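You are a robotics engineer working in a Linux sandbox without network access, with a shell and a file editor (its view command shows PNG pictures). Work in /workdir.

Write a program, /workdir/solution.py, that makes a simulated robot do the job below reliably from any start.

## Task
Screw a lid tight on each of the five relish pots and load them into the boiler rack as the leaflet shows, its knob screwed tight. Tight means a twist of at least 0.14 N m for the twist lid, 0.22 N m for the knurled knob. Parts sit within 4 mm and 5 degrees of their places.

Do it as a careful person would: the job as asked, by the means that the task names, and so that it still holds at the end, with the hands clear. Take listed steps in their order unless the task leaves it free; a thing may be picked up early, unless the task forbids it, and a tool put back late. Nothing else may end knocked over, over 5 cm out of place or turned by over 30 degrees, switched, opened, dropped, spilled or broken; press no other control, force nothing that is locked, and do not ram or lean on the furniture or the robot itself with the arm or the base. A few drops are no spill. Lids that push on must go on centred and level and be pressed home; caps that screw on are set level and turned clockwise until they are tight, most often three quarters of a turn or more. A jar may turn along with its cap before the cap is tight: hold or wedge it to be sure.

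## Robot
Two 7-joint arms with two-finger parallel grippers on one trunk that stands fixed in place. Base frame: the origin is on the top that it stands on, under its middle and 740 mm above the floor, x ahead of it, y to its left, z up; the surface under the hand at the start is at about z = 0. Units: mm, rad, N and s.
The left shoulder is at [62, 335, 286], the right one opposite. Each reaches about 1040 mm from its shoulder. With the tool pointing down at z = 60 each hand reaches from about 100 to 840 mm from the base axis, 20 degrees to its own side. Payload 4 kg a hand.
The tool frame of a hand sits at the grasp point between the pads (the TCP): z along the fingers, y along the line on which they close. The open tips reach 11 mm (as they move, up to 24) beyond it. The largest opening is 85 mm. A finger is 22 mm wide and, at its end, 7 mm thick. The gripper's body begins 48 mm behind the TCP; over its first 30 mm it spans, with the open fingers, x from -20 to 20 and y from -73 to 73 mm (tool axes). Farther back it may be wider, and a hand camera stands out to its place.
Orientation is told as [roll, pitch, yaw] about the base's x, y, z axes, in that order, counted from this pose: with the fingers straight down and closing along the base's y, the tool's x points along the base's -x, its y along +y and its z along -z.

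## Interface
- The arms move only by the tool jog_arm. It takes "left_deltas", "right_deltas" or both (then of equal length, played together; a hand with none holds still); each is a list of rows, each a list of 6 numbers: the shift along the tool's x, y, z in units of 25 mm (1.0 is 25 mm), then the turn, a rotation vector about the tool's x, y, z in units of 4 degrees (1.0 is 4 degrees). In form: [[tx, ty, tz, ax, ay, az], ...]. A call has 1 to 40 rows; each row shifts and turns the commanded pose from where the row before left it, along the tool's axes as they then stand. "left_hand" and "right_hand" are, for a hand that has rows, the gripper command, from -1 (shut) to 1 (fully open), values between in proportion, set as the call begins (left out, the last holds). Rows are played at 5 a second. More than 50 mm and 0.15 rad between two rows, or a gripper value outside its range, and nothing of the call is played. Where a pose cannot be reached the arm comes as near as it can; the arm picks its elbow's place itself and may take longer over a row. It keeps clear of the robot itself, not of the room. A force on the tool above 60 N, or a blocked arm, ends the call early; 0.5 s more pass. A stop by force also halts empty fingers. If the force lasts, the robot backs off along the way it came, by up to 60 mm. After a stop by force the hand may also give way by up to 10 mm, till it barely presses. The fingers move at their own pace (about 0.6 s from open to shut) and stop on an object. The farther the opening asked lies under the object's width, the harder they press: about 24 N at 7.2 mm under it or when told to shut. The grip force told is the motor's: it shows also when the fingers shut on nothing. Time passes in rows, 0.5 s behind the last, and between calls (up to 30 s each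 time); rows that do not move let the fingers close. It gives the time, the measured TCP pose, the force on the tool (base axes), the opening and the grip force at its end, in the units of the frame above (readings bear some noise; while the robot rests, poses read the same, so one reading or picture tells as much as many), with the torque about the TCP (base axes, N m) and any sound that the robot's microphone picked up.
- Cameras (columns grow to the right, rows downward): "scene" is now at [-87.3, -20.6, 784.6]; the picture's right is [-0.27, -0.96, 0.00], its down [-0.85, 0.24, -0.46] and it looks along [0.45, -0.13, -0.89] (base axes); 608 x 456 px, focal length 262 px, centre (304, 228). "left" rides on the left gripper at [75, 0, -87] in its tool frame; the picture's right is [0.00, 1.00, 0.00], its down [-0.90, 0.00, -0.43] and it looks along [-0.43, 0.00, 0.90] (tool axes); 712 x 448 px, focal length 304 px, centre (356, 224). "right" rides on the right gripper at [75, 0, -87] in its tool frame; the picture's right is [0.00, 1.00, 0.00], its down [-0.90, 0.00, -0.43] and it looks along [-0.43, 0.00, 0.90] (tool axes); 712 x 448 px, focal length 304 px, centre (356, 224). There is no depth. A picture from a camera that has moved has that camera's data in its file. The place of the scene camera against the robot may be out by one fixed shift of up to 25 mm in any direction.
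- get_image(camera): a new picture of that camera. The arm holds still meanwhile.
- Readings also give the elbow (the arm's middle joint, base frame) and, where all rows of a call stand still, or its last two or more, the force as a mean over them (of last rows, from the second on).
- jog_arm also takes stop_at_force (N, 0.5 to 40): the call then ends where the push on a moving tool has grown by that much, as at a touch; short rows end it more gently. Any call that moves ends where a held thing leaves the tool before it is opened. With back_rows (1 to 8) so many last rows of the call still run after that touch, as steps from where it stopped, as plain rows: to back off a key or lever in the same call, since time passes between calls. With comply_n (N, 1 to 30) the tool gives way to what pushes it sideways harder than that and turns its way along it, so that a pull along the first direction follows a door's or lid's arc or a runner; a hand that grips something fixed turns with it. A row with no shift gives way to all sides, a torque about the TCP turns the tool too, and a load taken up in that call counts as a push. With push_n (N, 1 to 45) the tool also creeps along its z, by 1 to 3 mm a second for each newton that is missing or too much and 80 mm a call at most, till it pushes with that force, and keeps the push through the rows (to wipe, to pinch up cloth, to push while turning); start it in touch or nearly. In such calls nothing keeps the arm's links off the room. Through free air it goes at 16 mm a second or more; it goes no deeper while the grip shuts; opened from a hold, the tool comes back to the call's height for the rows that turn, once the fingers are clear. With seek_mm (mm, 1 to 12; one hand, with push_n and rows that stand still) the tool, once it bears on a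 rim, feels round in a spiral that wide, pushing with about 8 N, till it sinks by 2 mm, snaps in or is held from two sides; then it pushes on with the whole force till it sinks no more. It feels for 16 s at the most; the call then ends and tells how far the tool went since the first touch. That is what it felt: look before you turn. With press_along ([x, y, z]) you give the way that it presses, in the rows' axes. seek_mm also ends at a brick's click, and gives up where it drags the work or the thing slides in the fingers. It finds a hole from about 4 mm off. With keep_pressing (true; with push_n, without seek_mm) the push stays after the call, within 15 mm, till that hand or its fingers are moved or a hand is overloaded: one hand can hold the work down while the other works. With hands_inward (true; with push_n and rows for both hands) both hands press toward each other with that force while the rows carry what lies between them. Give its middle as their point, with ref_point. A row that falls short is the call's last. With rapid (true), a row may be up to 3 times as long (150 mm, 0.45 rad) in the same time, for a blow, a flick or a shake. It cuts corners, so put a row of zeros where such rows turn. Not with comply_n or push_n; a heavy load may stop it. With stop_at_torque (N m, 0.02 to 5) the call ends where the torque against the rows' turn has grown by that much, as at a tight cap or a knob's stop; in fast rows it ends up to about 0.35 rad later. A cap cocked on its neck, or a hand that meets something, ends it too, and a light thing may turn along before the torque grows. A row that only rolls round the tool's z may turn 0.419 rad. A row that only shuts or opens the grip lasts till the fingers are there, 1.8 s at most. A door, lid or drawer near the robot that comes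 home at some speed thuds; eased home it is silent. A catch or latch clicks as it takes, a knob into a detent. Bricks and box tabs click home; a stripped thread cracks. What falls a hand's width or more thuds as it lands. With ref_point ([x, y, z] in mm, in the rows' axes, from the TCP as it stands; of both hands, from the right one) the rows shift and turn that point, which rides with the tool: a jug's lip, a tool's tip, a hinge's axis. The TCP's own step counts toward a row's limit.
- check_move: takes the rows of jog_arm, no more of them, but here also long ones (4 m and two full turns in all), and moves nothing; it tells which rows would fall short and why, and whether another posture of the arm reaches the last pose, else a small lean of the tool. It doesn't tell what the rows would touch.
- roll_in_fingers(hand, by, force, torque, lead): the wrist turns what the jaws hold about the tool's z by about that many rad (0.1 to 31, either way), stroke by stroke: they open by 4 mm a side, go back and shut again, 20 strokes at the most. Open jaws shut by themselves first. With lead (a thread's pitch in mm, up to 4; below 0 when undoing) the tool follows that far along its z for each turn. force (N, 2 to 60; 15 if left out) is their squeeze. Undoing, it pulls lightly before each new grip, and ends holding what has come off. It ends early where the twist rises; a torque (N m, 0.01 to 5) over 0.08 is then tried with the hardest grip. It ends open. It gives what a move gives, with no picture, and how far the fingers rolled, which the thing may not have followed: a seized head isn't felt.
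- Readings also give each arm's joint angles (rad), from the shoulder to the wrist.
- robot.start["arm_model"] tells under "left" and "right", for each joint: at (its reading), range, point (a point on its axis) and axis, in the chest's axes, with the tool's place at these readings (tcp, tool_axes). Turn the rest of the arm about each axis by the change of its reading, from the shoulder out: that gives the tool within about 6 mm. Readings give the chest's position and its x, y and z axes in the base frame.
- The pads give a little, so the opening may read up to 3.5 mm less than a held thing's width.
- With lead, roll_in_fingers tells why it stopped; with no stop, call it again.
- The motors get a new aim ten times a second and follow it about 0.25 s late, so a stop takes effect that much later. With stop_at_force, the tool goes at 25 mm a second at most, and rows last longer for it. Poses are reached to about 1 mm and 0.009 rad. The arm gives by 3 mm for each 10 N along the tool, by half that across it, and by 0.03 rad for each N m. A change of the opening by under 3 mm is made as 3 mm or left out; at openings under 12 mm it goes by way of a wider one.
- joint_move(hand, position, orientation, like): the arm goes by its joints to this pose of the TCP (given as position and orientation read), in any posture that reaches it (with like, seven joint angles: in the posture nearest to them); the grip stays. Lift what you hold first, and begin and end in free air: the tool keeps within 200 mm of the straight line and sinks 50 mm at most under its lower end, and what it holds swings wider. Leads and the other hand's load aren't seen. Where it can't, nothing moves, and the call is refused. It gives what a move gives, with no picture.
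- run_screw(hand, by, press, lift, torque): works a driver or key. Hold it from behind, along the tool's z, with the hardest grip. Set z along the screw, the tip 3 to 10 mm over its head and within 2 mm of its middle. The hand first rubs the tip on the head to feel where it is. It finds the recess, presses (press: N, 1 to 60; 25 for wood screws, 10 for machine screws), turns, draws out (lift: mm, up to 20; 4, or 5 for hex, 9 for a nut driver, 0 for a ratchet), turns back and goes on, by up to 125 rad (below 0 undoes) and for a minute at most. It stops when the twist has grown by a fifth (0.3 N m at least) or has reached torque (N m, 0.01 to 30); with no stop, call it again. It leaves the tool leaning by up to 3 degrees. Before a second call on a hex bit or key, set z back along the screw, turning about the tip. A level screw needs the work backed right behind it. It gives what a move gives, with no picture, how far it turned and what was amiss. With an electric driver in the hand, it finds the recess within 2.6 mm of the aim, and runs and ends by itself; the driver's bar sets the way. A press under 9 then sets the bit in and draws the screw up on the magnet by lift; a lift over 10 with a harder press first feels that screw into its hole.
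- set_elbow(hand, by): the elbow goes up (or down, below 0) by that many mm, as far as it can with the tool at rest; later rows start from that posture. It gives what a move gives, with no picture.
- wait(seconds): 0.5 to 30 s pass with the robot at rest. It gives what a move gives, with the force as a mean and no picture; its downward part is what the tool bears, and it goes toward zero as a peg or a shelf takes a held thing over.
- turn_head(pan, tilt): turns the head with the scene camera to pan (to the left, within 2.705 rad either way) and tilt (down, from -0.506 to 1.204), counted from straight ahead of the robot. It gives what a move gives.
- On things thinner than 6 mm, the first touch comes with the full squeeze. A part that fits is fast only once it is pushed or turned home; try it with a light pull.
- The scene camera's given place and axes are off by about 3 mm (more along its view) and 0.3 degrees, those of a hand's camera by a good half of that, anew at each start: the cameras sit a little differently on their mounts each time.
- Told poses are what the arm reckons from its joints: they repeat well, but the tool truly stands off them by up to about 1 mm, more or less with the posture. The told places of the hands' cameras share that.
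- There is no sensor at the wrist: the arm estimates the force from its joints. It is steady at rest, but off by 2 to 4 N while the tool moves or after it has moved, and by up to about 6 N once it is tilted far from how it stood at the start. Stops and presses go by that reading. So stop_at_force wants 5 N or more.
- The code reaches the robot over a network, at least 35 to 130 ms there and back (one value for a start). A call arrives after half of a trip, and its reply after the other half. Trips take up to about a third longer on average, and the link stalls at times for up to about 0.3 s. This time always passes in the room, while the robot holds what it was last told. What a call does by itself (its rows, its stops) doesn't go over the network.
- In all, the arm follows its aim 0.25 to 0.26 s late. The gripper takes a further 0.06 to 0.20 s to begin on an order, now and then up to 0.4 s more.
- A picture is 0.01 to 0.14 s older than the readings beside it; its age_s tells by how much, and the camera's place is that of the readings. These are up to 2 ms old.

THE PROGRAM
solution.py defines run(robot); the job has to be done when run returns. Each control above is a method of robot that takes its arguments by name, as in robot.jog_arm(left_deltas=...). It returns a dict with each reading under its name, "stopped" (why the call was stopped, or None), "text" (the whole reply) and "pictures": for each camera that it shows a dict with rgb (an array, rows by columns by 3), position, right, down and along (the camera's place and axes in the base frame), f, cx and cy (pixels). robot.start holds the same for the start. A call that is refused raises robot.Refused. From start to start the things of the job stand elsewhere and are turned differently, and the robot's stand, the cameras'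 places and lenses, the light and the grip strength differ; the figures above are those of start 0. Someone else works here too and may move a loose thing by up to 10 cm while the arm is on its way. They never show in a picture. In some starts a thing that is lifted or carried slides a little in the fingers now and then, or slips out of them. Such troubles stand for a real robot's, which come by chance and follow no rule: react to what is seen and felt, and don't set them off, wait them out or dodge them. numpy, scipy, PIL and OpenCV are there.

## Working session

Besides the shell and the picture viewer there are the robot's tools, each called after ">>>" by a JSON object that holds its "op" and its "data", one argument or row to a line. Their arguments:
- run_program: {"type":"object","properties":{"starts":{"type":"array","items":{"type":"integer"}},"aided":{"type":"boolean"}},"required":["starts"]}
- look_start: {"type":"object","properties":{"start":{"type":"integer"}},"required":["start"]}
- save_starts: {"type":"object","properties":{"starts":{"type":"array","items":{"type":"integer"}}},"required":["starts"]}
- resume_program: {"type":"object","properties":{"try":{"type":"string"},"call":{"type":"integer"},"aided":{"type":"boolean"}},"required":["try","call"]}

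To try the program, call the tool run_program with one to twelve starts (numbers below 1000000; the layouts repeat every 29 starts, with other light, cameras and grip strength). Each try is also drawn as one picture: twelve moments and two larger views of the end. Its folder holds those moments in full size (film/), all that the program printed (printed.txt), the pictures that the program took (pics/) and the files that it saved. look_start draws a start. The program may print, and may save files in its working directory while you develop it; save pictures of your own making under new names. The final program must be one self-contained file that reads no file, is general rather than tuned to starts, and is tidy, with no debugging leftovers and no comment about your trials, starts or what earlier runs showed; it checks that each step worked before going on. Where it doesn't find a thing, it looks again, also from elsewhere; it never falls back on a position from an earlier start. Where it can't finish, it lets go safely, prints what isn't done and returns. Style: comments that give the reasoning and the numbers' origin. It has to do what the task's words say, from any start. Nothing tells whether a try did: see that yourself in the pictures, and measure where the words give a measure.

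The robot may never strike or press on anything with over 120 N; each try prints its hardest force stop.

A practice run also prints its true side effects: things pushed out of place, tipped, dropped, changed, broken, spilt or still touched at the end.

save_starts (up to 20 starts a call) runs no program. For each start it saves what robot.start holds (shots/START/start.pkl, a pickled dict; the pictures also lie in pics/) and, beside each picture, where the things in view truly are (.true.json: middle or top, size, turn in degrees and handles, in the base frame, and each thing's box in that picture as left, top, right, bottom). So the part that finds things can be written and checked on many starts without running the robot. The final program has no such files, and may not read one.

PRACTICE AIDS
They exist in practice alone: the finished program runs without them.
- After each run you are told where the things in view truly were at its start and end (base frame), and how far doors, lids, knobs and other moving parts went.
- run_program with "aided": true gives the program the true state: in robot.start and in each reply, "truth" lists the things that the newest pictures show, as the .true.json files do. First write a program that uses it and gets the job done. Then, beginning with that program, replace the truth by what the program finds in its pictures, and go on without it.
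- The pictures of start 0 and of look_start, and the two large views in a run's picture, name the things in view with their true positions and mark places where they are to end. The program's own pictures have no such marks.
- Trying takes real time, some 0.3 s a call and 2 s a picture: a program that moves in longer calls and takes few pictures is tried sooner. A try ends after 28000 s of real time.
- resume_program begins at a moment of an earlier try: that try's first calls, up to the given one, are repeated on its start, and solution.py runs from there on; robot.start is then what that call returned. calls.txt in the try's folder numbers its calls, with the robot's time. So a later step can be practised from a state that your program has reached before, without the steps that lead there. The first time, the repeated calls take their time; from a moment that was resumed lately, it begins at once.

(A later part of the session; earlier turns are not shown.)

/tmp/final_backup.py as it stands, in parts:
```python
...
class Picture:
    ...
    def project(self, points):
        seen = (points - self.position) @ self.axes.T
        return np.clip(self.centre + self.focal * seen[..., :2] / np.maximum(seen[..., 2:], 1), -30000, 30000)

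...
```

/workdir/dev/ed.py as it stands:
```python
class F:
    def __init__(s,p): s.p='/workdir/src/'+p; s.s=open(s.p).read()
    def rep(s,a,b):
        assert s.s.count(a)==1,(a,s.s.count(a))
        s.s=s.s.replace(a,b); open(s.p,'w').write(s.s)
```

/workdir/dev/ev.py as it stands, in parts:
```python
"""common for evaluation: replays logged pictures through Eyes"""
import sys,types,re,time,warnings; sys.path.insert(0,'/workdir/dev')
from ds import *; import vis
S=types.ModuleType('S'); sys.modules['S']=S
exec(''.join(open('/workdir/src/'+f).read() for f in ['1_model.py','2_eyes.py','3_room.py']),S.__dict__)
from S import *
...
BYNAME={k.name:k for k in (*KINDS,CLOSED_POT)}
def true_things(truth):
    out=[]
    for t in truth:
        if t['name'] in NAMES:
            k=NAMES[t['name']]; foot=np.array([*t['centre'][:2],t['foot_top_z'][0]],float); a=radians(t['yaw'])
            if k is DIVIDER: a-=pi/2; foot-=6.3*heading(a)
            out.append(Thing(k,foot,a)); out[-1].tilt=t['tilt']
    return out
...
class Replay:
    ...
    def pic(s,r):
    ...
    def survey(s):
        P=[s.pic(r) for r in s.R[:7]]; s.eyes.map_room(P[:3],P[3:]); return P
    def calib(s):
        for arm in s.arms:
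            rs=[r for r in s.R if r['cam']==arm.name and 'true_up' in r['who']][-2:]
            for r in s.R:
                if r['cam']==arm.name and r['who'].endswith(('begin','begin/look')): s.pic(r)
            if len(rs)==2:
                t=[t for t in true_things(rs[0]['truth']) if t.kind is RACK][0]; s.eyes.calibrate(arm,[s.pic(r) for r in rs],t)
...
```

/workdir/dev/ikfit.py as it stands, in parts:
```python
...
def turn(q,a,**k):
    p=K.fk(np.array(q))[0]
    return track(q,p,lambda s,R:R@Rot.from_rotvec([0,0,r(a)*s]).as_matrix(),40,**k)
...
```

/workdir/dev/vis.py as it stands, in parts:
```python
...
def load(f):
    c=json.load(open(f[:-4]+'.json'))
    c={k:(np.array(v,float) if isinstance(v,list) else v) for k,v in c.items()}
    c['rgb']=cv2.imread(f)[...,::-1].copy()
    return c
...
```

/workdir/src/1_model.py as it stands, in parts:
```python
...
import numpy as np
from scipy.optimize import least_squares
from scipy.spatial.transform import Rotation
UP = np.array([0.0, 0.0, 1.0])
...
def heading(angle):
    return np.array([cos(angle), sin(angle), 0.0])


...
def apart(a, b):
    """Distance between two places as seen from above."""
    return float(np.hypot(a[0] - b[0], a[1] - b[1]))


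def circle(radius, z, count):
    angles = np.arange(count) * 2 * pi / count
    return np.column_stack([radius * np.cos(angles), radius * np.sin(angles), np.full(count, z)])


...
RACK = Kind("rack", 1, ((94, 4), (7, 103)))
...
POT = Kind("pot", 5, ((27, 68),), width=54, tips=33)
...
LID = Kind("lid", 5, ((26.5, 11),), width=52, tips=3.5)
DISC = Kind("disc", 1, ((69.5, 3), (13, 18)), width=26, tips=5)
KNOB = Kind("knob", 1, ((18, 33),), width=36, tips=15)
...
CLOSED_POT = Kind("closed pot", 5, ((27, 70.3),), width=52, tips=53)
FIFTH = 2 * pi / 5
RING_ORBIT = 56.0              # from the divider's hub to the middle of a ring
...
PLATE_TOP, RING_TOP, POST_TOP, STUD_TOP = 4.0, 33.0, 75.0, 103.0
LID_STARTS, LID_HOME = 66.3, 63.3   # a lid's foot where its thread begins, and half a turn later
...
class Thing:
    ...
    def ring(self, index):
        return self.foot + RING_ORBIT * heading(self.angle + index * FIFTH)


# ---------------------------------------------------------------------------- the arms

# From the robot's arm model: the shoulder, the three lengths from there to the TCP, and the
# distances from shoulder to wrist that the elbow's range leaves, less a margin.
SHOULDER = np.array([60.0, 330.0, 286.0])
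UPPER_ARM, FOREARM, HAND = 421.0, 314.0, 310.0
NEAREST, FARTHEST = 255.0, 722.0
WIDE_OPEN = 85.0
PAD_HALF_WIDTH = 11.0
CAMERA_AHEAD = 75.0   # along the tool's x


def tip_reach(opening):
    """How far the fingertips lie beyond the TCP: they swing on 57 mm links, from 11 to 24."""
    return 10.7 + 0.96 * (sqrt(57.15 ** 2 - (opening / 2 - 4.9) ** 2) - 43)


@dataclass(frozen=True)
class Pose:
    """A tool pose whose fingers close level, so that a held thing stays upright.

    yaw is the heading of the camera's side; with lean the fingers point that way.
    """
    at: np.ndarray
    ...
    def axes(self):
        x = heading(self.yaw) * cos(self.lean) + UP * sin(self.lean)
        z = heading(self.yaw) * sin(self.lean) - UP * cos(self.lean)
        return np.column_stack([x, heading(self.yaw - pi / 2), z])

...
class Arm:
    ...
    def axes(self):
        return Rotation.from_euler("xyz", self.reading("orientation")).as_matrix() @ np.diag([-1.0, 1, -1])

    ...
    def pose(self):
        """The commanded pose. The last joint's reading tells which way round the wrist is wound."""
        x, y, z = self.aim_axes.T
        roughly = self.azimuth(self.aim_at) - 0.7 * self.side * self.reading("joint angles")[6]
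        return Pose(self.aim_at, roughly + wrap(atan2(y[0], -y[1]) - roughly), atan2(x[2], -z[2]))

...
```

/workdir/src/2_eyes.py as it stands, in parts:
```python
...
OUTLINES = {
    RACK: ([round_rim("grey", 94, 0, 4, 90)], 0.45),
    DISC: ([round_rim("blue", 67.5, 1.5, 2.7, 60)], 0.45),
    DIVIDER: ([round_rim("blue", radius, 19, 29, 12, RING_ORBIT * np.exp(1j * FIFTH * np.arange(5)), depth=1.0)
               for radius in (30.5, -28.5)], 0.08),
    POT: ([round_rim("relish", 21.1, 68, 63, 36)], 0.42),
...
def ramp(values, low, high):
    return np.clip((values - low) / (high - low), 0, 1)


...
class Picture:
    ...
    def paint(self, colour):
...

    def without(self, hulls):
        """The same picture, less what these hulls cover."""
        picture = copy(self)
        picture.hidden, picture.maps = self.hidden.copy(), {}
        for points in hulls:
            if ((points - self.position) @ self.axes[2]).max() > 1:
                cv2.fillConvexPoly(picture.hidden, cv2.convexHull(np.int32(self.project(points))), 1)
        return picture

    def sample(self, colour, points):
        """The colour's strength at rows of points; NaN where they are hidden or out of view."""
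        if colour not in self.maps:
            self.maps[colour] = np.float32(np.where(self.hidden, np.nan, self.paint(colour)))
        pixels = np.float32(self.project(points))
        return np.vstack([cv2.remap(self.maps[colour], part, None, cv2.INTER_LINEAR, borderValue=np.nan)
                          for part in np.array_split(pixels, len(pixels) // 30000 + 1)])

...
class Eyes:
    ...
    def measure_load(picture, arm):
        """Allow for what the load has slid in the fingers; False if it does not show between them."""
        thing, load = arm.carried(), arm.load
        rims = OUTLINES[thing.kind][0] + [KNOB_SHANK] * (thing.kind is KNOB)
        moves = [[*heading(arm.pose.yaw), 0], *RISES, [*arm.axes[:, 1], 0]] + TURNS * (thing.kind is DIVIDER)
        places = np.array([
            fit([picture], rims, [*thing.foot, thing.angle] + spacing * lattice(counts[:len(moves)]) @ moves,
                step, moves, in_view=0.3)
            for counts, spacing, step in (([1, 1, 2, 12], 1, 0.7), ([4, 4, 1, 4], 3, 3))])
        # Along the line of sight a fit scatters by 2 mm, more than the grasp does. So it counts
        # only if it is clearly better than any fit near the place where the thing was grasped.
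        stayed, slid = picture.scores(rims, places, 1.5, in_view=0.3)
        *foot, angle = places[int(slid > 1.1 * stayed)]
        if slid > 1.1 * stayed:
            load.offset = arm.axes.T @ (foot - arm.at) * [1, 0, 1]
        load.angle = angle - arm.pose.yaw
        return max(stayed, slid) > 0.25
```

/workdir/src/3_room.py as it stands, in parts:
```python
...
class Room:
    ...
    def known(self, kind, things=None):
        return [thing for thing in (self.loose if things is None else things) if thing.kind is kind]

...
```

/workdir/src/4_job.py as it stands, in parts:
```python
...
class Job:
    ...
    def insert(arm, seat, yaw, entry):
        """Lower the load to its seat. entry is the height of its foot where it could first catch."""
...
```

```bash
cd /workdir && head -1 runs/030_start136/states.jsonl | python -c "import json,sys; d=json.loads(sys.stdin.read()); print(d['shifts'])"; grep -n -E "true_up|MEAS|RACK|LOAD" runs/030_start136/log.txt | sed -E 's/ q \[[^]]*\]//' | cut -c1-170 | head -150
```

```text
{'scene': [-2.290213465157798, 1.7780024311894564, -20.230394503262932], 'left': [-2.052156146436072, 1.7872454513971763, 1.1931035588933834], 'right': [0.04047953586798801, -0.36576703091559193, -0.5897408542257259]}
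20:20 45.0 r  begin/true_up/travel/park/take_way dz0 a-10  [464.1, -182.7, 400.7] F [-1.0, -0.7, -0.1] Tz 0.02 w 85.1 0.1   
21:22 50.0 l  begin/true_up/travel/take_way dz225 a101  [479.9, 79.3, 174.8] F [-1.2, 0.0, 0.0] Tz 0.03 w 85.1 0.1   
22:23 PIC left begin/true_up/look
23:    RACK True [0.82, 0.82] moved [0.0, 0.0] err [-0.9, 0.4, 0.0] yaw -179.0 tilt 0.0
24:25 56.8 l  begin/true_up/travel/take_way dz-0 a-160  [475.9, 80.1, 175.0] F [-0.6, 0.4, -0.2] Tz -0.02 w 85.1 0.0   
25:26 PIC left begin/true_up/look
26:    RACK True [0.87, 0.87] moved [0.0, 0.0] err [4.8, 1.9, 0.0] yaw -179.0 tilt 0.0
27:28 61.7 l  begin/true_up/travel/park/take_way dz-225 a24  [404.6, 491.3, 400.5] F [-1.8, -1.1, -0.6] Tz 0.1 w 85.1 0.1   
28:30 64.2 r  begin/true_up/travel/take_way dz113 a28  [490.3, -58.4, 287.9] F [-0.1, 0.8, -0.7] Tz -0.3 w 85.1 0.1   
29:31 66.4 r  begin/true_up/travel/take_way dz113 a28  [478.4, 81.5, 174.8] F [0.2, -0.1, -0.5] Tz -0.06 w 85.1 0.0   
30:32 PIC right begin/true_up/look
31:    RACK True [0.82, 0.82] moved [-3.0, 0.4] err [-1.2, 2.0, 0.0] yaw -179.0 tilt 0.0
32:34 69.2 r  begin/true_up/travel/take_way dz-0 a-33  [478.3, 82.4, 175.8] F [-0.1, -0.4, 0.2] Tz -0.18 w 85.1 0.0   
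33:35 71.4 r  begin/true_up/travel/take_way dz0 a-40  [477.1, 82.2, 174.5] F [-1.0, 0.0, 0.1] Tz -0.18 w 85.1 0.0   
34:36 72.3 r set_e true_up/travel/take_way/lift_elbow dz0 a0 {'by': 300} [477.1, 82.2, 174.5] F [-1.0, 0.0, 0.1] Tz -0.17 w 85.1 0.1  ['right hand out of reach, approache
35:37 74.5 r  begin/true_up/travel/take_way dz-0 a-40  [476.6, 81.3, 175.9] F [1.0, 0.0, -0.8] Tz -0.12 w 85.1 0.1   
36:38 75.7 r set_e true_up/travel/take_way/lift_elbow dz0 a0 {'by': 300} [476.6, 81.2, 175.9] F [-0.2, -0.2, 0.4] Tz -0.08 w 85.1 0.1  ['right hand out of reach, approach
37:39 77.9 r  begin/true_up/travel/take_way dz1 a-40  [475.9, 82.6, 174.8] F [0.6, -0.8, 0.2] Tz -0.21 w 85.1 0.0   
38:40 79.1 r set_e true_up/travel/take_way/lift_elbow dz0 a0 {'by': 300} [475.7, 82.8, 174.9] F [0.1, -0.7, 0.4] Tz -0.04 w 85.1 0.1  ['right hand out of reach, approache
39:41 80.5 r  begin/true_up/travel/take_way dz-0 a-7  [476.8, 81.2, 174.9] F [-0.5, 0.7, 0.4] Tz -0.13 w 85.1 0.1   
40:42 81.4 r set_e true_up/travel/take_way/lift_elbow dz0 a0 {'by': 300} [476.8, 81.2, 174.8] F [-0.5, 0.7, 0.4] Tz -0.12 w 85.1 0.2  ['right hand out of reach, approache
41:43 PIC right begin/true_up/look
42:    RACK True [0.82, 0.81] moved [0.8, -0.8] err [-0.4, 1.2, 0.0] yaw -179.0 tilt 0.0
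51:    MEAS divider True like 8.00 moved [0.0, 0.0] err [0.4, -0.4, 0.0] yaw -12.0 tilt 0.0
56:    MEAS divider True like 7.99 moved [-0.5, 0.0] err [-0.1, -0.4, 0.0] yaw -12.0 tilt 0.0
68:    LOAD divider True slid [0.0, 0.0, 0.0] err [-0.7, -0.0, 0.4] yaw -104.0 tilt 0.0
69:    RACK True [0.6, 0.6] moved [-0.4, 0.0] err [-1.2, 1.6, 0.0] yaw -179.0 tilt 0.0
76:    RACK True [0.52, 0.52] moved [-0.2, 0.8] err [-0.4, 1.4, 0.0] yaw -179.0 tilt 0.0
77:    MEAS divider True like 5.47 moved [-0.2, 0.2] err [-1.7, 1.5, 0.0] yaw -107.0 tilt 0.0
80:    RACK True [0.52, 0.52] moved [-0.2, 0.0] err [-0.6, 1.4, 0.0] yaw -179.0 tilt 0.0
85:    MEAS pot True like 1.95 moved [0.0, 0.0] err [-0.5, 0.9, 0.0] yaw 174.0 tilt 0.0
88:    MEAS pot True like 2.07 moved [-0.4, 0.1] err [-0.9, 1.0, 0.0] yaw 174.0 tilt 0.0
100:    LOAD pot True slid [0.0, 0.0, 0.0] err [-0.8, 0.5, 2.9] yaw -88.0 tilt 0.0
101:    RACK True [0.49, 0.5] moved [0.2, 0.0] err [-0.4, 1.4, 0.0] yaw -179.0 tilt 0.0
109:    RACK True [0.52, 0.52] moved [0.2, 0.0] err [-0.2, 1.4, 0.0] yaw -179.0 tilt 0.0
110:    MEAS pot True like 2.09 moved [0.0, 0.5] err [-0.9, 0.9, -0.0] yaw -87.0 tilt 0.0
117:    MEAS pot True like 1.58 moved [0.0, 0.0] err [1.2, 0.5, 0.0] yaw -52.0 tilt 0.0
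122:    MEAS pot True like 1.81 moved [0.4, 0.1] err [1.6, 0.6, 0.0] yaw -52.0 tilt 0.0
129:    LOAD pot True slid [0.0, 0.0, 0.0] err [0.8, 0.5, -0.1] yaw -27.0 tilt 0.0
130:    RACK True [0.6, 0.6] moved [2.4, 0.2] err [2.2, 1.6, 0.0] yaw -179.0 tilt 0.0
137:    RACK True [0.48, 0.48] moved [0.2, 0.0] err [2.4, 1.6, 0.0] yaw -179.0 tilt 0.0
138:    MEAS pot True like 1.81 moved [-0.1, 0.9] err [1.2, 0.8, -0.0] yaw -26.0 tilt 0.0
142:    MEAS pot True like 1.60 moved [-0.1, 0.1] err [1.2, 0.5, 0.0] yaw 125.0 tilt 0.0
145:    MEAS pot True like 1.82 moved [-0.4, -0.2] err [0.9, 0.2, 0.0] yaw 125.0 tilt 0.0
152:    LOAD pot True slid [0.0, 0.0, 0.0] err [-0.2, -0.5, 0.0] yaw 42.0 tilt 0.0
153:    RACK True [0.47, 0.47] moved [0.2, 0.0] err [2.6, 1.6, 0.0] yaw -179.0 tilt 0.0
162:    RACK True [0.44, 0.44] moved [-0.4, 0.0] err [2.2, 1.6, 0.0] yaw -179.0 tilt 0.0
163:    MEAS pot True like 1.71 moved [-0.9, 0.1] err [1.5, 1.7, -0.0] yaw 43.0 tilt 0.0
167:    MEAS pot True like 1.69 moved [0.0, 0.0] err [1.6, 0.9, 0.0] yaw 58.0 tilt 0.0
171:    MEAS pot True like 1.91 moved [-0.2, 0.1] err [1.4, 1.0, 0.0] yaw 58.0 tilt 0.0
178:    LOAD pot True slid [0.0, 0.0, 0.0] err [1.3, -0.2, 0.2] yaw 62.0 tilt 0.0
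179:    RACK True [0.44, 0.44] moved [-0.2, -0.4] err [2.0, 1.2, 0.0] yaw -179.0 tilt 0.0
188:    RACK True [0.46, 0.46] moved [0.2, 0.4] err [2.2, 1.6, 0.0] yaw -179.0 tilt 0.0
189:    MEAS pot True like 1.80 moved [0.6, 0.5] err [2.2, 1.3, -0.0] yaw 62.0 tilt 0.0
195:    MEAS pot True like 1.95 moved [0.0, 0.0] err [-1.0, 1.1, 0.0] yaw 64.0 tilt 0.0
200:    MEAS pot True like 2.15 moved [-0.2, -0.2] err [-1.2, 0.9, 0.0] yaw 64.0 tilt 0.0
209:    LOAD pot True slid [0.0, 0.0, 0.0] err [-0.1, 0.2, 1.3] yaw 101.0 tilt 0.0
210:    RACK True [0.42, 0.42] moved [-2.8, -0.8] err [-0.6, 0.8, 0.0] yaw -179.0 tilt 0.0
216:    RACK True [0.47, 0.47] moved [-0.2, 0.4] err [-0.8, 1.2, 0.0] yaw -179.0 tilt 0.0
217:    MEAS pot True like 2.03 moved [-0.1, 1.0] err [-1.1, 1.4, -0.0] yaw 102.0 tilt 0.0
221:    MEAS lid True like 3.27 moved [0.0, 0.0] err [-0.6, 0.9, 0.0] yaw 100.0 tilt 0.0
224:    MEAS lid True like 3.28 moved [-0.2, -0.1] err [-0.9, 0.8, 0.0] yaw 100.0 tilt 0.0
233:    LOAD lid True slid [0.0, 0.0, 0.0] err [-0.8, 0.0, -0.2] yaw 156.0 tilt 0.0
234:    RACK True [0.47, 0.48] moved [0.9, 0.0] err [0.1, 1.2, 0.0] yaw -179.0 tilt 0.0
235:    MEAS pot True like 1.92 moved [-0.6, -0.2] err [-1.0, 1.1, -0.0] yaw -87.0 tilt 0.0
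251:    RACK True [0.48, 0.48] moved [-0.4, 0.2] err [-0.2, 1.4, 0.0] yaw -179.0 tilt 0.0
252:    MEAS closed pot True like 3.14 moved [-0.1, 0.4] err [0.5, -0.4, -0.0] yaw -93.0 tilt 0.0
266:    LOAD closed pot True slid [0.0, 0.0, 0.0] err [-0.2, -0.8, 0.5] yaw 125.0 tilt 1.0
296:    LOAD closed pot True slid [0.0, 0.0, 0.0] err [-1.0, 0.5, 0.5] yaw -59.0 tilt 0.0
297:    RACK True [0.45, 0.45] moved [0.4, -0.2] err [0.1, 1.2, 0.0] yaw -179.0 tilt 0.0
303:    RACK True [0.45, 0.45] moved [0.2, -0.2] err [0.3, 1.0, 0.0] yaw -179.0 tilt 0.0
304:    MEAS closed pot True like 3.12 moved [1.4, -0.9] err [0.0, 0.1, -0.0] yaw -60.0 tilt 0.0
310:    MEAS lid True like 3.28 moved [0.0, 0.0] err [-0.9, 1.0, 0.0] yaw -149.0 tilt 0.0
313:    MEAS lid True like 3.31 moved [-0.1, -0.4] err [-1.0, 0.6, 0.0] yaw -149.0 tilt 0.0
321:    LOAD lid True slid [0.0, 0.0, 0.0] err [0.1, 0.2, 0.2] yaw -101.0 tilt 0.0
322:    RACK True [0.51, 0.51] moved [-0.6, 0.4] err [-0.2, 1.4, 0.0] yaw -179.0 tilt 0.0
323:    MEAS pot True like 1.79 moved [0.2, -0.4] err [-1.0, -0.0, -0.0] yaw -28.0 tilt 0.0
337:    RACK True [0.44, 0.44] moved [0.0, 0.9] err [-0.2, 2.3, 0.0] yaw -179.0 tilt 0.0
338:    MEAS closed pot True like 3.27 moved [0.0, 0.5] err [-1.3, 1.5, -0.0] yaw -35.0 tilt 0.0
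349:    LOAD closed pot True slid [0.0, 0.0, 0.0] err [-1.0, 0.2, -0.1] yaw -69.0 tilt 1.0
375:    LOAD closed pot True slid [0.0, 0.0, 0.0] err [-0.1, 0.0, 0.9] yaw -7.0 tilt 1.0
376:    RACK True [0.56, 0.56] moved [-0.2, -0.4] err [-0.4, 1.9, 0.0] yaw -179.0 tilt 0.0
382:    RACK True [0.44, 0.44] moved [0.4, 0.4] err [-0.1, 2.3, 0.0] yaw -179.0 tilt 0.0
383:    MEAS closed pot True like 3.25 moved [0.0, 0.5] err [-0.4, 0.9, -0.0] yaw -7.0 tilt 0.0
389:    MEAS lid True like 3.31 moved [0.0, 0.0] err [2.1, 0.9, 0.0] yaw 176.0 tilt 0.0
393:    MEAS lid True like 3.33 moved [0.0, 0.1] err [2.1, 1.0, 0.0] yaw 176.0 tilt 0.0
399:    LOAD lid True slid [0.0, 0.0, 0.0] err [0.6, 1.8, 0.0] yaw -67.0 tilt 1.0
400:    RACK True [0.55, 0.55] moved [2.6, -0.9] err [2.6, 1.4, 0.0] yaw -179.0 tilt 0.0
401:    MEAS pot True like 1.81 moved [-0.2, 0.0] err [1.5, 1.3, -0.0] yaw 43.0 tilt 0.0
413:    RACK True [0.42, 0.42] moved [0.4, 1.7] err [2.9, 3.1, 0.0] yaw -179.0 tilt 0.0
414:    MEAS closed pot True like 3.16 moved [0.6, 1.9] err [2.2, 2.9, -0.0] yaw 33.0 tilt 0.0
423:    LOAD closed pot True slid [0.0, 0.0, 0.0] err [-1.0, -3.2, 0.2] yaw -148.0 tilt 1.0
455:    LOAD closed pot True slid [0.0, 0.0, 0.0] err [0.0, 4.6, 0.2] yaw 63.0 tilt 2.0
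456:    RACK True [0.47, 0.47] moved [0.2, -1.3] err [2.1, 1.7, 0.0] yaw -179.0 tilt 0.0
467:    RACK True [0.5, 0.5] moved [0.4, -0.8] err [2.5, 1.0, 0.0] yaw -179.0 tilt 0.0
468:    MEAS closed pot True like 3.08 moved [-0.1, -0.5] err [2.2, 2.5, -0.0] yaw 62.0 tilt 0.0
472:    MEAS lid True like 3.31 moved [0.0, 0.0] err [2.6, 1.0, 0.0] yaw -16.0 tilt 0.0
477:    MEAS lid True like 3.33 moved [-0.4, -0.2] err [2.2, 0.8, 0.0] yaw -16.0 tilt 0.0
483:    LOAD lid True slid [0.0, 0.0, 0.0] err [0.4, 0.2, 0.1] yaw 108.0 tilt 0.0
484:    RACK True [0.48, 0.48] moved [-0.4, -0.2] err [2.1, 0.8, 0.0] yaw -179.0 tilt 0.0
485:    MEAS pot True like 1.86 moved [0.0, 0.6] err [1.8, 1.6, -0.0] yaw 62.0 tilt 0.0
499:    RACK True [0.54, 0.54] moved [0.6, 0.6] err [2.7, 1.4, 0.0] yaw -179.0 tilt 0.0
500:    MEAS closed pot True like 3.19 moved [-0.1, 0.4] err [1.3, 1.7, -0.0] yaw 54.0 tilt 0.0
510:    LOAD closed pot True slid [0.0, 0.0, 0.0] err [-1.1, 1.2, -0.4] yaw 164.0 tilt 1.0
546:    LOAD closed pot True slid [0.0, 0.0, 0.0] err [0.4, 0.1, 0.9] yaw 91.0 tilt 1.0
547:    RACK True [0.54, 0.53] moved [0.0, 0.0] err [2.7, 1.4, 0.0] yaw -179.0 tilt 0.0
553:    RACK True [0.53, 0.53] moved [0.2, 0.2] err [2.9, 1.6, 0.0] yaw -179.0 tilt 0.0
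554:    MEAS closed pot True like 3.16 moved [0.4, 0.8] err [1.0, 1.6, -0.0] yaw 91.0 tilt 0.0
559:    MEAS lid True like 3.31 moved [0.0, 0.0] err [2.8, 1.6, 0.0] yaw 27.0 tilt 0.0
562:    MEAS lid True like 3.32 moved [-0.1, -0.5] err [2.6, 1.1, 0.0] yaw 27.0 tilt 0.0
568:    LOAD lid True slid [0.0, 0.0, 0.0] err [-1.1, -1.7, 0.5] yaw -142.0 tilt 0.0
569:    RACK True [0.52, 0.52] moved [0.0, -0.2] err [2.9, 1.4, 0.0] yaw -179.0 tilt 0.0
570:    MEAS pot True like 2.01 moved [0.2, 0.8] err [2.9, 2.1, -0.0] yaw 102.0 tilt 0.0
582:    RACK True [0.45, 0.45] moved [0.6, 0.0] err [3.4, 1.4, 0.0] yaw -179.0 tilt 0.0
583:    MEAS closed pot True like 3.31 moved [1.2, 1.4] err [3.3, 2.0, -0.0] yaw 88.0 tilt 0.0
594:    LOAD closed pot True slid [0.0, 0.0, 0.0] err [-0.4, -3.5, 0.3] yaw -53.0 tilt 1.0
677:    LOAD closed pot True slid [0.0, 0.0, 0.0] err [2.4, 3.6, 0.2] yaw 134.0 tilt 0.0
678:    RACK True [0.52, 0.52] moved [-0.8, 0.0] err [2.7, 1.4, 0.0] yaw -179.0 tilt 0.0
686:    RACK True [0.49, 0.49] moved [0.2, -0.8] err [2.9, 0.6, 0.0] yaw -179.0 tilt 0.0
687:    MEAS closed pot True like 3.24 moved [-0.2, -0.8] err [2.2, 1.3, -0.0] yaw 134.0 tilt 0.0
691:    MEAS disc True like 1.91 moved [0.0, 0.0] err [1.5, 1.2, 0.0] yaw -166.0 tilt 0.0
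694:    MEAS disc True like 2.04 moved [-0.2, 0.0] err [1.2, 1.2, 0.0] yaw -166.0 tilt 0.0
700:    LOAD disc True slid [0.0, 0.0, 0.0] err [1.4, 0.7, 0.2] yaw -159.0 tilt 0.0
706:    MEAS disc True like 1.84 moved [0.0, 0.0] err [2.0, 1.1, 0.0] yaw -159.0 tilt 0.0
709:    MEAS disc True like 2.16 moved [-0.1, -0.2] err [1.9, 0.9, 0.0] yaw -159.0 tilt 0.0
715:    LOAD disc True slid [0.0, 0.0, 0.0] err [2.5, -1.1, 0.0] yaw -166.0 tilt 0.0
716:    RACK True [0.51, 0.52] moved [0.0, -0.2] err [2.9, 0.4, 0.0] yaw -179.0 tilt 0.0
724:    RACK True [0.32, 0.32] moved [-0.6, 0.4] err [2.3, 0.8, 0.0] yaw -179.0 tilt 0.0
725:    MEAS disc True like 1.78 moved [0.1, -0.4] err [2.4, 0.4, 0.0] yaw -166.0 tilt 0.0
729:    MEAS knob True like 1.77 moved [0.1, -0.2] err [2.1, 0.5, 0.0] yaw 106.0 tilt 0.0
732:    MEAS knob True like 1.71 moved [-0.4, 0.2] err [1.8, 0.8, 0.0] yaw 106.0 tilt 0.0
738:    LOAD knob True slid [0.0, 0.0, 0.0] err [-0.5, 1.4, 0.0] yaw -112.0 tilt 1.0
739:    RACK True [0.29, 0.31] moved [0.2, -0.4] err [2.5, 0.4, 0.0] yaw -179.0 tilt 0.0
```

```bash
cd /workdir && cat dev/vis.py | head -40; cat > dev/crop.py <<'E'
"""crop.py run n0 name-part [max]: crops round the odd-posed thing in the hand pictures after call n0"""
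import sys; sys.path.insert(0,'/workdir/dev')
from ev import *
run,n0,name=sys.argv[1],int(sys.argv[2]),sys.argv[3]; mx=int(sys.argv[4]) if len(sys.argv)>4 else 12
X=Replay(run); tiles=[]
for r in X.R:
    if r['n']<n0 or r['cam']=='scene': continue
    for t in r['truth']:
        if name in t['name'] and t['tilt']>10:
            p=X.pic(r); c=np.array(t['centre'],float); u=p.project(c); d=np.linalg.norm(c-p.position); h=int(45*p.focal/d)
            if d>330 or not(20<u[0]<690 and 20<u[1]<420): continue
            im=cv2.getRectSubPix(p.rgb,(2*h,2*h),tuple(map(float,u))); im=cv2.resize(im,(240,240),interpolation=cv2.INTER_CUBIC)
            cv2.putText(im,'%d d%d'%(r['n'],d),(3,14),0,.5,(255,0,255)); tiles.append(im); last=t
print(len(tiles),last)
tiles=tiles[:mx]; tiles+=[0*tiles[0]]*(-len(tiles)%4)
cv2.imwrite('/workdir/v/a.png',np.vstack([np.hstack(tiles[i:i+4]) for i in range(0,len(tiles),4)])[...,::-1])
E
python dev/crop.py 028_start141 608 knob 8
```

```text
import cv2,numpy as np,json
def load(f):
    c=json.load(open(f[:-4]+'.json'))
    c={k:(np.array(v,float) if isinstance(v,list) else v) for k,v in c.items()}
    c['rgb']=cv2.imread(f)[...,::-1].copy()
    return c
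def proj(c,P):
    d=np.asarray(P,float)-c['position']
    z=d@c['along']
    return np.stack([c['cx']+c['f']*(d@c['right'])/z,c['cy']+c['f']*(d@c['down'])/z],-1)
def ray(c,uv):
    uv=np.asarray(uv,float)
    return c['along']+((uv[...,0:1]-c['cx'])*c['right']+(uv[...,1:2]-c['cy'])*c['down'])/c['f']
def onz(c,uv,z):
    r=ray(c,uv); return c['position']+r*((z-c['position'][2])/r[...,2:3])
def circ(x,y,z,r,n=90):
    a=np.linspace(0,2*np.pi,n); return np.stack([x+r*np.cos(a),y+r*np.sin(a),np.full(n,z)],1)
def crop(c,P,half,sc,circs=(),gamma=1):
    u,v=proj(c,P); u0,v0=int(u-half),int(v-half)
    M=np.array([[sc,0,-sc*u0+(sc-1)/2],[0,sc,-sc*v0+(sc-1)/2]],float)
    im=cv2.warpAffine(c['rgb'][...,::-1].copy(),M,(int(2*half*sc),int(2*half*sc)),flags=cv2.INTER_CUBIC)
    im=(255*(im/255.)**gamma).astype(np.uint8)
    for cc in circs:
        q=(proj(c,circ(*cc,n=40))-0.5-[u0,v0])*sc+(sc-1)/2
        for p in q: cv2.circle(im,(int(round(p[0])),int(round(p[1]))),1,(0,255,0),-1)
    return im[::-1,::-1]
def vplane(c,x,y,w,z0,z1,sc=5,gamma=1):
    "rectify onto the vertical plane through (x,y) facing the camera"
    n=np.array([x,y])-c['position'][:2]; n/=np.linalg.norm(n); t=np.array([n[1],-n[0]])
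    s,z=np.meshgrid(np.arange(-w,w,1/sc),np.arange(z1,z0,-1/sc))
    P=np.stack([x+s*t[0],y+s*t[1],z],-1); uv=(proj(c,P)-0.5).astype(np.float32)
    im=cv2.remap(c['rgb'][...,::-1].copy(),uv[...,0],uv[...,1],cv2.INTER_CUBIC)
    im=(255*(im/255.)**gamma).astype(np.uint8)
    for zz in range(int(z0),int(z1),10):
        yy=int((z1-zz)*sc); cv2.line(im,(0,yy),(12,yy),(0,0,255)); cv2.putText(im,str(zz),(14,yy+4),0,0.4,(0,0,255))
        for ss in range(-int(w)//10*10,int(w),10): cv2.circle(im,(int((ss+w)*sc),yy),1,(0,255,0),-1)
    return im
def hplane(c,x,y,z,w,sc=5,gamma=1,grid=True):
    a,b=np.meshgrid(np.arange(-w,w,1/sc),np.arange(-w,w,1/sc))
    P=np.stack([x-b,y-a,np.full(a.shape,z)],-1); uv=(proj(c,P)-0.5).astype(np.float32)
71 {'name': 'knurled knob', 'centre': [841.0, 201.0, 17.0], 'size': [36.0, 36.0, 33.0], 'yaw': 21.0, 'tilt': 180, 'foot_top_z': [0.0, 33.0]}
```

View /workdir/v/a.png

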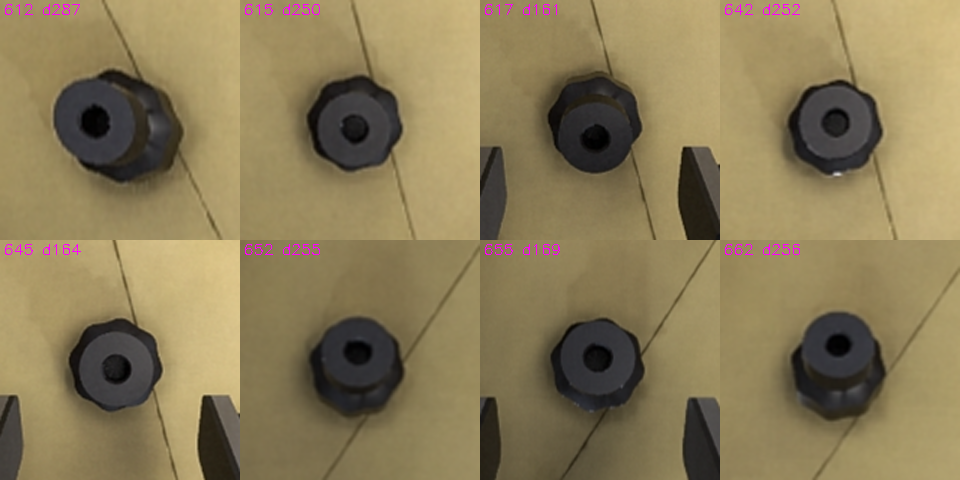

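```bash
cd /workdir && cp -r src src_030 && cat > /tmp/e1.py <<'E'
import sys; sys.path.insert(0,'/workdir/dev')
from ed import F
m=F('1_model.py')
m.rep("from scipy.optimize import least_squares","from scipy.optimize import differential_evolution, least_squares")
m.rep('''        return self.foot + RING_ORBIT * heading(self.angle + index * FIFTH)
''','''        return self.foot + RING_ORBIT * heading(self.angle + index * FIFTH)


# The light parts bounce when they fall, and may come to lie any way up. Their shapes are given as
# cylinders (radius, from, to) along the axis, about the middle of the widest one.
SHAPES = {LID: [(25.8, -5, 5)], KNOB: [(12, -25, 0), (17, -2, 5)]}


@dataclass
class Fallen:
    kind: Kind
    middle: np.ndarray
    turn: Rotation       # from upright

    @property
    def axis(self):
        return self.turn.apply(UP)

    def hulls(self):
        return [self.middle + self.turn.apply(np.vstack([circle(radius, z, 16) for z in ends]))
                for radius, *ends in SHAPES[self.kind]]

    @property
    def bottom(self):
        return np.vstack(self.hulls())[:, 2].min()
''')
e=F('2_eyes.py')
e.rep('''    def without(self, hulls):
        """The same picture, less what these hulls cover."""
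        picture = copy(self)
        picture.hidden, picture.maps = self.hidden.copy(), {}
        for points in hulls:
            if ((points - self.position) @ self.axes[2]).max() > 1:
                cv2.fillConvexPoly(picture.hidden, cv2.convexHull(np.int32(self.project(points))), 1)
        return picture

    def sample(self, colour, points):
        """The colour's strength at rows of points; NaN where they are hidden or out of view."""
        if colour not in self.maps:
            self.maps[colour] = np.float32(np.where(self.hidden, np.nan, self.paint(colour)))
        pixels = np.float32(self.project(points))
        return np.vstack([cv2.remap(self.maps[colour], part, None, cv2.INTER_LINEAR, borderValue=np.nan)
''','''    def covered(self, hulls):
        mask = np.zeros_like(self.hidden)
        for points in hulls:
            if ((points - self.position) @ self.axes[2]).max() > 1:
                cv2.fillConvexPoly(mask, cv2.convexHull(np.int32(self.project(points) + 0.5)), 1)
        return mask

    def without(self, hulls):
        """The same picture, less what these hulls cover."""
        picture = copy(self)
        picture.hidden, picture.maps = self.hidden | self.covered(hulls), {}
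        return picture

    def strength(self, colour):
        """The colour's map, with NaN for what is hidden."""
        if colour not in self.maps:
            self.maps[colour] = np.float32(np.where(self.hidden, np.nan, self.paint(colour)))
        return self.maps[colour]

    def sample(self, colour, points):
        """The colour's strength at rows of points; NaN where they are hidden or out of view."""
        pixels = np.float32(self.project(points))
        return np.vstack([cv2.remap(self.strength(colour), part, None, cv2.INTER_LINEAR, borderValue=np.nan)
''')
E
python /tmp/e1.py && cat > dev/fcol.py <<'E'
"""colour maps round the odd thing"""
import sys; sys.path.insert(0,'/workdir/dev')
from ev import *
rows=[]
for run,n0,name,col,sel in (('026_start121',464,'lid','gold',(0,2,5,9)),('028_start138',421,'lid','gold',(0,1,2,5)),('028_start141',608,'knob','black',(0,2,7,12))):
    X=Replay(run); X.survey(); T=[]
    for r in X.R:
        if r['n']<n0 or r['cam']=='scene': continue
        for t in r['truth']:
            if name in t['name'] and t['tilt']>10:
                p=X.pic(r); c=np.array(t['centre'],float); u=p.project(c); d=np.linalg.norm(c-p.position); h=int(70*p.focal/d)
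                if d>330 or not(20<u[0]<690 and 20<u[1]<420): continue
                ims=[p.rgb,np.dstack([np.uint8(255*np.clip(a,0,1)) for a in (p.paint(col),p.paint(col)*ramp(p.red,0.6,0.3),p.paint(col)*ramp(p.red,0.6,0.3))])]
                T.append(np.vstack([cv2.resize(cv2.getRectSubPix(im,(2*h,2*h),tuple(map(float,u))),(180,180),interpolation=cv2.INTER_CUBIC) for im in ims]))
        if len(T)>max(sel): break
    print(run,len(T)); rows.append(np.hstack([T[min(i,len(T)-1)] for i in sel]))
cv2.imwrite('/workdir/v/a.png',np.vstack([np.hstack(rows[:2]),np.hstack([rows[2],0*rows[2]])])[...,::-1])
E
python dev/fcol.py
```

```text
026_start121 9
028_start138 6
028_start141 13
```

View /workdir/v/a.png

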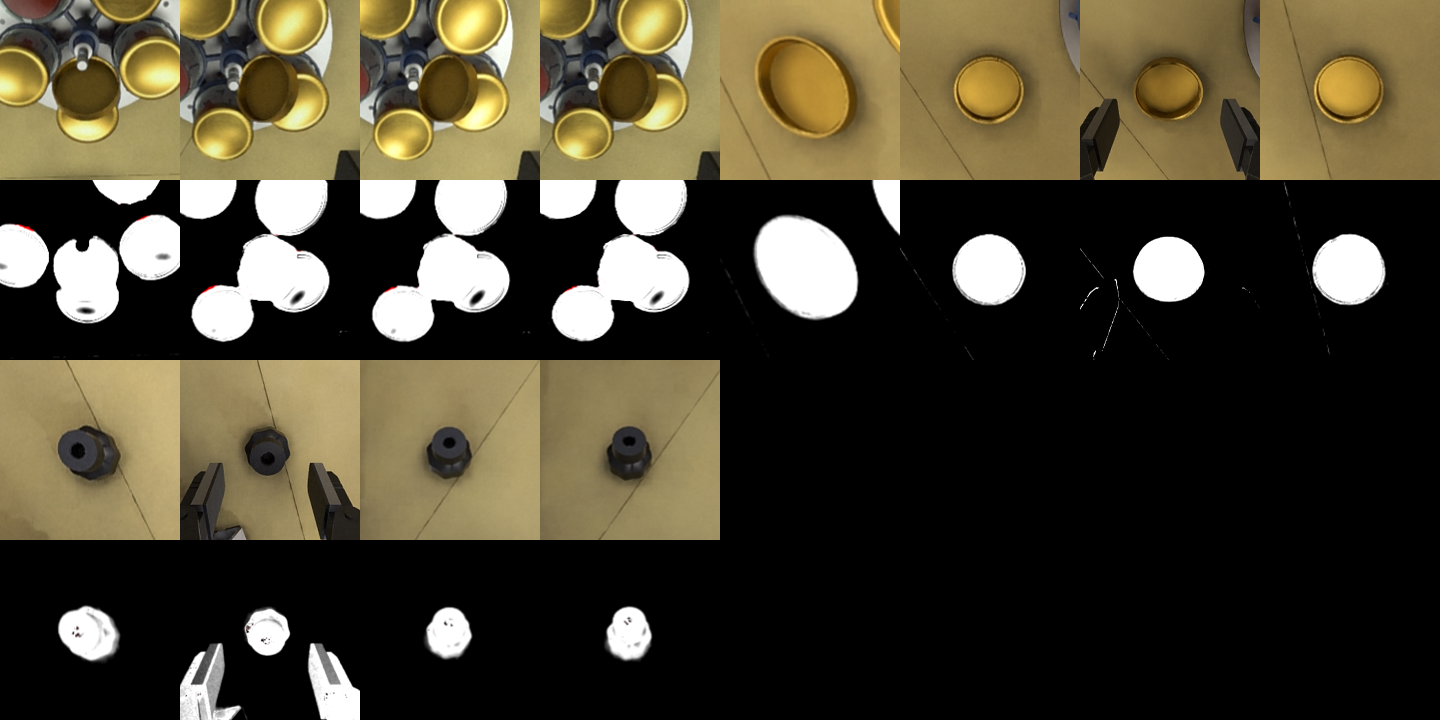

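```bash
cd /workdir && cat > /tmp/e2.py <<'E'
import sys; sys.path.insert(0,'/workdir/dev')
from ed import F
e=F('2_eyes.py')
e.rep('''        load.angle = angle - arm.pose.yaw
        return max(stayed, slid) > 0.25
''','''        load.angle = angle - arm.pose.yaw
        return max(stayed, slid) > 0.25

    # ------------------------------------------------------------------ parts that have fallen

    def strange(self, picture, kind):
        """The map of this kind's colour, with NaN for the known lids."""
        lids = [Thing(LID, pot.foot + UP * (LID_HOME - PLATE_TOP)) for pot in self.room.known(CLOSED_POT, self.room.loaded)]
        return picture.without(map(hull, lids + self.room.known(LID))).strength(OUTLINES[kind][0][0].colour)

    def patches(self, picture, kind):
        """The places of patches that have this kind's colour and about its size, but are no known thing."""
        table, rack = self.room.table, self.room.known(RACK)[0]
        mask = cv2.morphologyEx(np.uint8(self.strange(picture, kind) > 0.7), cv2.MORPH_OPEN, np.ones((3, 3)))
        _, _, sizes, middles = cv2.connectedComponentsWithStats(mask)
        for size, middle in zip(sizes[1:, cv2.CC_STAT_AREA], middles[1:]):
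            ray = np.append((middle - picture.centre) / picture.focal, 1) @ picture.axes
            high, low = ((z - picture.position[2]) / ray[2] for z in (POST_TOP, 10))
            depth = high if apart(picture.position + high * ray, rack.foot) < RACK.radius else low
            place, area = picture.position + depth * ray, size * (depth / picture.focal) ** 2 / np.linalg.norm(ray)
            if depth > 0 and (table.low < place[:2]).all() and (place[:2] < table.high).all():
                if 0.2 < area / (pi * kind.radius ** 2) < 2:
                    yield place

    def fit_fallen(self, pictures, kind, place):
        """The part near this place whose silhouette covers most of its colour and least of any other; or None."""
        gains = [np.nan_to_num(self.strange(picture, kind) - 0.5) for picture in pictures]

        def lying(values):
            return Fallen(kind, values[:3], Rotation.from_rotvec([*values[3:], 0]))

        def masks(values):
            hulls = lying(values).hulls()
            return [picture.covered(hulls) for picture in pictures]

        def loss(values):
            return -sum(cv2.mean(gain, mask)[0] * cv2.countNonZero(mask) for gain, mask in zip(gains, masks(values)))

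        bounds = [(middle - 40, middle + 40) for middle in place[:2]] + [(0, place[2] + 40)] + [(-pi, pi)] * 2
        best = differential_evolution(loss, bounds, popsize=12, tol=0.003, polish=False, seed=0)
        self.dbg=best.nfev,-best.fun / sum(map(cv2.countNonZero, masks(best.x)))
        return lying(best.x) if -best.fun > 0.2 * sum(map(cv2.countNonZero, masks(best.x))) else None
''')
E
python /tmp/e2.py && cat > dev/fp.py <<'E'
"""false and true patches on logged pictures"""
import sys; sys.path.insert(0,'/workdir/dev')
from ev import *
for run in sys.argv[1:]:
    X=Replay(run); X.survey(); X.calib(); st={}
    for r in X.R:
        if r['load'] or not any(t[3] for t in r['things']) : continue
        th=[(Thing(BYNAME[t[0]],np.array(t[1]),t[2]),t[3]) for t in r['things']]
        X.room.loose=[t for t,l in th if not l]; X.room.loaded=[t for t,l in th if l]
        if len([t for t in X.room.loaded if t.kind in(POT,CLOSED_POT)])<5: continue
        p=X.pic(r); T=true_things(r['truth'])
        for kind in (LID,KNOB):
            P=list(X.eyes.patches(p,kind)); s=st.setdefault(kind.name,[0,0,[]]); s[0]+=1
            for q in P:
                if kind is KNOB and any(t.kind is KNOB and apart(t.foot,q)<30 for t in T): s[1]+=1
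                else: s[2].append((r['n'],*q.round().astype(int).tolist()))
    print(run,{k:(v[0],v[1],len(v[2]),v[2][:7]) for k,v in st.items()})
E
OMP_NUM_THREADS=1 python dev/fp.py 030_start144 030_start122 030_start136 028_start133 028_start134 028_start135 028_start137 028_start139 028_start142 028_start138 026_start121
```

```text
030_start144 {'lid': (28, 0, 21, [(155, 686, -392, 10), (173, 418, -230, 10), (173, 842, -369, 10), (173, 422, -295, 10), (217, 762, -317, 10), (217, 659, -361, 10), (217, 430, -237, 10)]), 'knob': (28, 12, 39, [(152, 541, -70, 75), (152, 503, -18, 75), (152, 499, -61, 75), (155, 582, -34, 10), (155, 544, -96, 10), (157, 577, -52, 10), (173, 555, -3, 75)])}
030_start122 {'lid': (29, 0, 0, []), 'knob': (29, 13, 34, [(178, 567, 255, 75), (178, 536, 264, 75), (183, 531, 306, 10), (199, 515, 259, 75), (243, 515, 260, 75), (246, 490, 237, 75), (248, 463, 213, 10)])}
030_start136 {'lid': (28, 0, 0, []), 'knob': (28, 13, 29, [(183, 472, 110, 75), (183, 504, 83, 75), (183, 453, 88, 75), (186, 426, 138, 75), (186, 461, 67, 75), (212, 467, 113, 75), (212, 504, 92, 75)])}
028_start133 {'lid': (26, 0, 0, []), 'knob': (26, 14, 57, [(171, 372, 37, 10), (171, 374, 69, 75), (171, 331, 15, 75), (171, 318, 91, 75), (171, 294, 65, 75), (171, 53, -15, 10), (171, 356, 666, 10)])}
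028_start134 {'lid': (30, 0, 0, []), 'knob': (30, 14, 47, [(142, 421, -153, 75), (147, 386, -167, 75), (147, 405, -210, 10), (147, 354, -218, 75), (150, 336, -201, 10), (150, 334, -175, 10), (167, 340, -139, 75)])}
028_start135 {'lid': (28, 0, 0, []), 'knob': (28, 12, 37, [(146, 268, -148, 75), (146, 324, -167, 75), (167, 322, -175, 75), (167, 279, -171, 75), (167, 48, -2, 10), (205, 315, -172, 75), (205, 280, -170, 75)])}
028_start137 {'lid': (30, 0, 0, []), 'knob': (30, 11, 37, [(160, 502, -88, 75), (160, 482, -29, 75), (160, 43, 27, 10), (165, 496, -102, 10), (169, 521, -96, 10), (188, 486, -61, 75), (188, 457, -39, 75)])}
028_start139 {'lid': (28, 0, 0, []), 'knob': (28, 15, 41, [(153, 553, 38, 75), (153, 527, 11, 75), (153, 527, 62, 75), (153, 503, 37, 75), (156, 459, 17, 75), (175, 457, 11, 75), (175, 538, 27, 75)])}
028_start142 {'lid': (27, 0, 0, []), 'knob': (27, 11, 33, [(201, 367, 187, 75), (201, 315, 167, 75), (201, 48, 9, 10), (206, -37, -9, 10), (230, 282, 174, 75), (230, 323, 191, 75), (270, 275, 196, 75)])}
028_start138 {'lid': (42, 0, 1, [(424, 180, 191, 10)]), 'knob': (42, 17, 50, [(171, 369, 228, 75), (171, 391, 176, 75), (171, 343, 170, 75), (176, 14, -47, 10), (194, 316, 186, 75), (194, 358, 189, 75), (234, 314, 187, 75)])}
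026_start121 {'lid': (268, 0, 58, [(467, 244, -22, 75), (470, 243, -24, 75), (509, 241, -25, 75), (514, 241, -17, 75), (559, 244, -21, 75), (564, 242, -22, 75), (579, 247, -16, 75)]), 'knob': (268, 88, 508, [(163, 285, 37, 75), (163, 305, -17, 75), (163, 268, 7, 75), (163, 251, -4, 75), (163, 277, -38, 75), (188, 233, -6, 75), (188, 238, -27, 75)])}
```

```bash
cd /workdir && cat > dev/fp2.py <<'E'
import sys; sys.path.insert(0,'/workdir/dev')
from ev import *
tiles=[]
def tile(p,kind,P):
    m=np.nan_to_num(X.eyes.strange(p,kind)); im=p.rgb.copy(); im[m>0.7]=(im[m>0.7]*0.5+[128,0,128]).astype(np.uint8)
    for q in P: cv2.circle(im,tuple(int(v) for v in p.project(q)),14,(0,255,0),2)
    tiles.append(cv2.resize(im,(534,336)))
for run in sys.argv[1:]:
    X=Replay(run); X.survey(); X.calib(); out=[]
    for r in X.R:
        if not any(t[3] for t in r['things']) : continue
        th=[(Thing(BYNAME[t[0]],np.array(t[1]),t[2]),t[3]) for t in r['things']]
        X.room.loose=[t for t,l in th if not l]; X.room.loaded=[t for t,l in th if l]
        if run=='030_start144' and r['n'] in(173,217): p=X.pic(r); tile(p,LID,list(X.eyes.patches(p,LID)))
        if not any(t.kind is DISC for t in X.room.loaded) or r['load']: continue
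        p=X.pic(r); T=true_things(r['truth']); P=[q for q in X.eyes.patches(p,KNOB) if not any(t.kind is KNOB and apart(t.foot,q)<30 for t in T)]
        out.append([(round(apart(q,X.room.known(RACK)[0].foot)),int(q[2])) for q in P])
        if P and len(tiles)<9 and len(out)==1: tile(p,KNOB,P)
    print(run,out[:6])
tiles+=[0*tiles[0]]*(-len(tiles)%3)
cv2.imwrite('/workdir/v/a.png',np.vstack([np.hstack(tiles[i:i+3]) for i in range(0,len(tiles),3)])[...,::-1])
E
OMP_NUM_THREADS=1 python dev/fp2.py 030_start144 030_start122 030_start136 028_start133 028_start134 028_start135 028_start137 028_start139 028_start142 028_start141
```

```text
030_start144 [[], [(80, 10)], []]
030_start122 [[], [(69, 10)], []]
030_start136 [[], [(72, 10), (87, 75), (73, 10), (548, 9)], [(73, 10)]]
028_start133 [[(262, 10)], [(70, 10), (82, 10), (288, 10)], []]
028_start134 [[], [(336, 10)], [(338, 10)], [(68, 10), (82, 10), (67, 10)], []]
028_start135 [[(284, 10)], [(77, 10), (66, 10), (585, 10)], []]
028_start137 [[], [(67, 9), (66, 10)], [(71, 10)]]
028_start139 [[], [(68, 10)], [(71, 10), (90, 10)]]
028_start142 [[(73, 75), (304, 10)], [], []]
028_start141 [[(588, 10), (729, 10)], [], [], [(77, 10)], [], []]
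```

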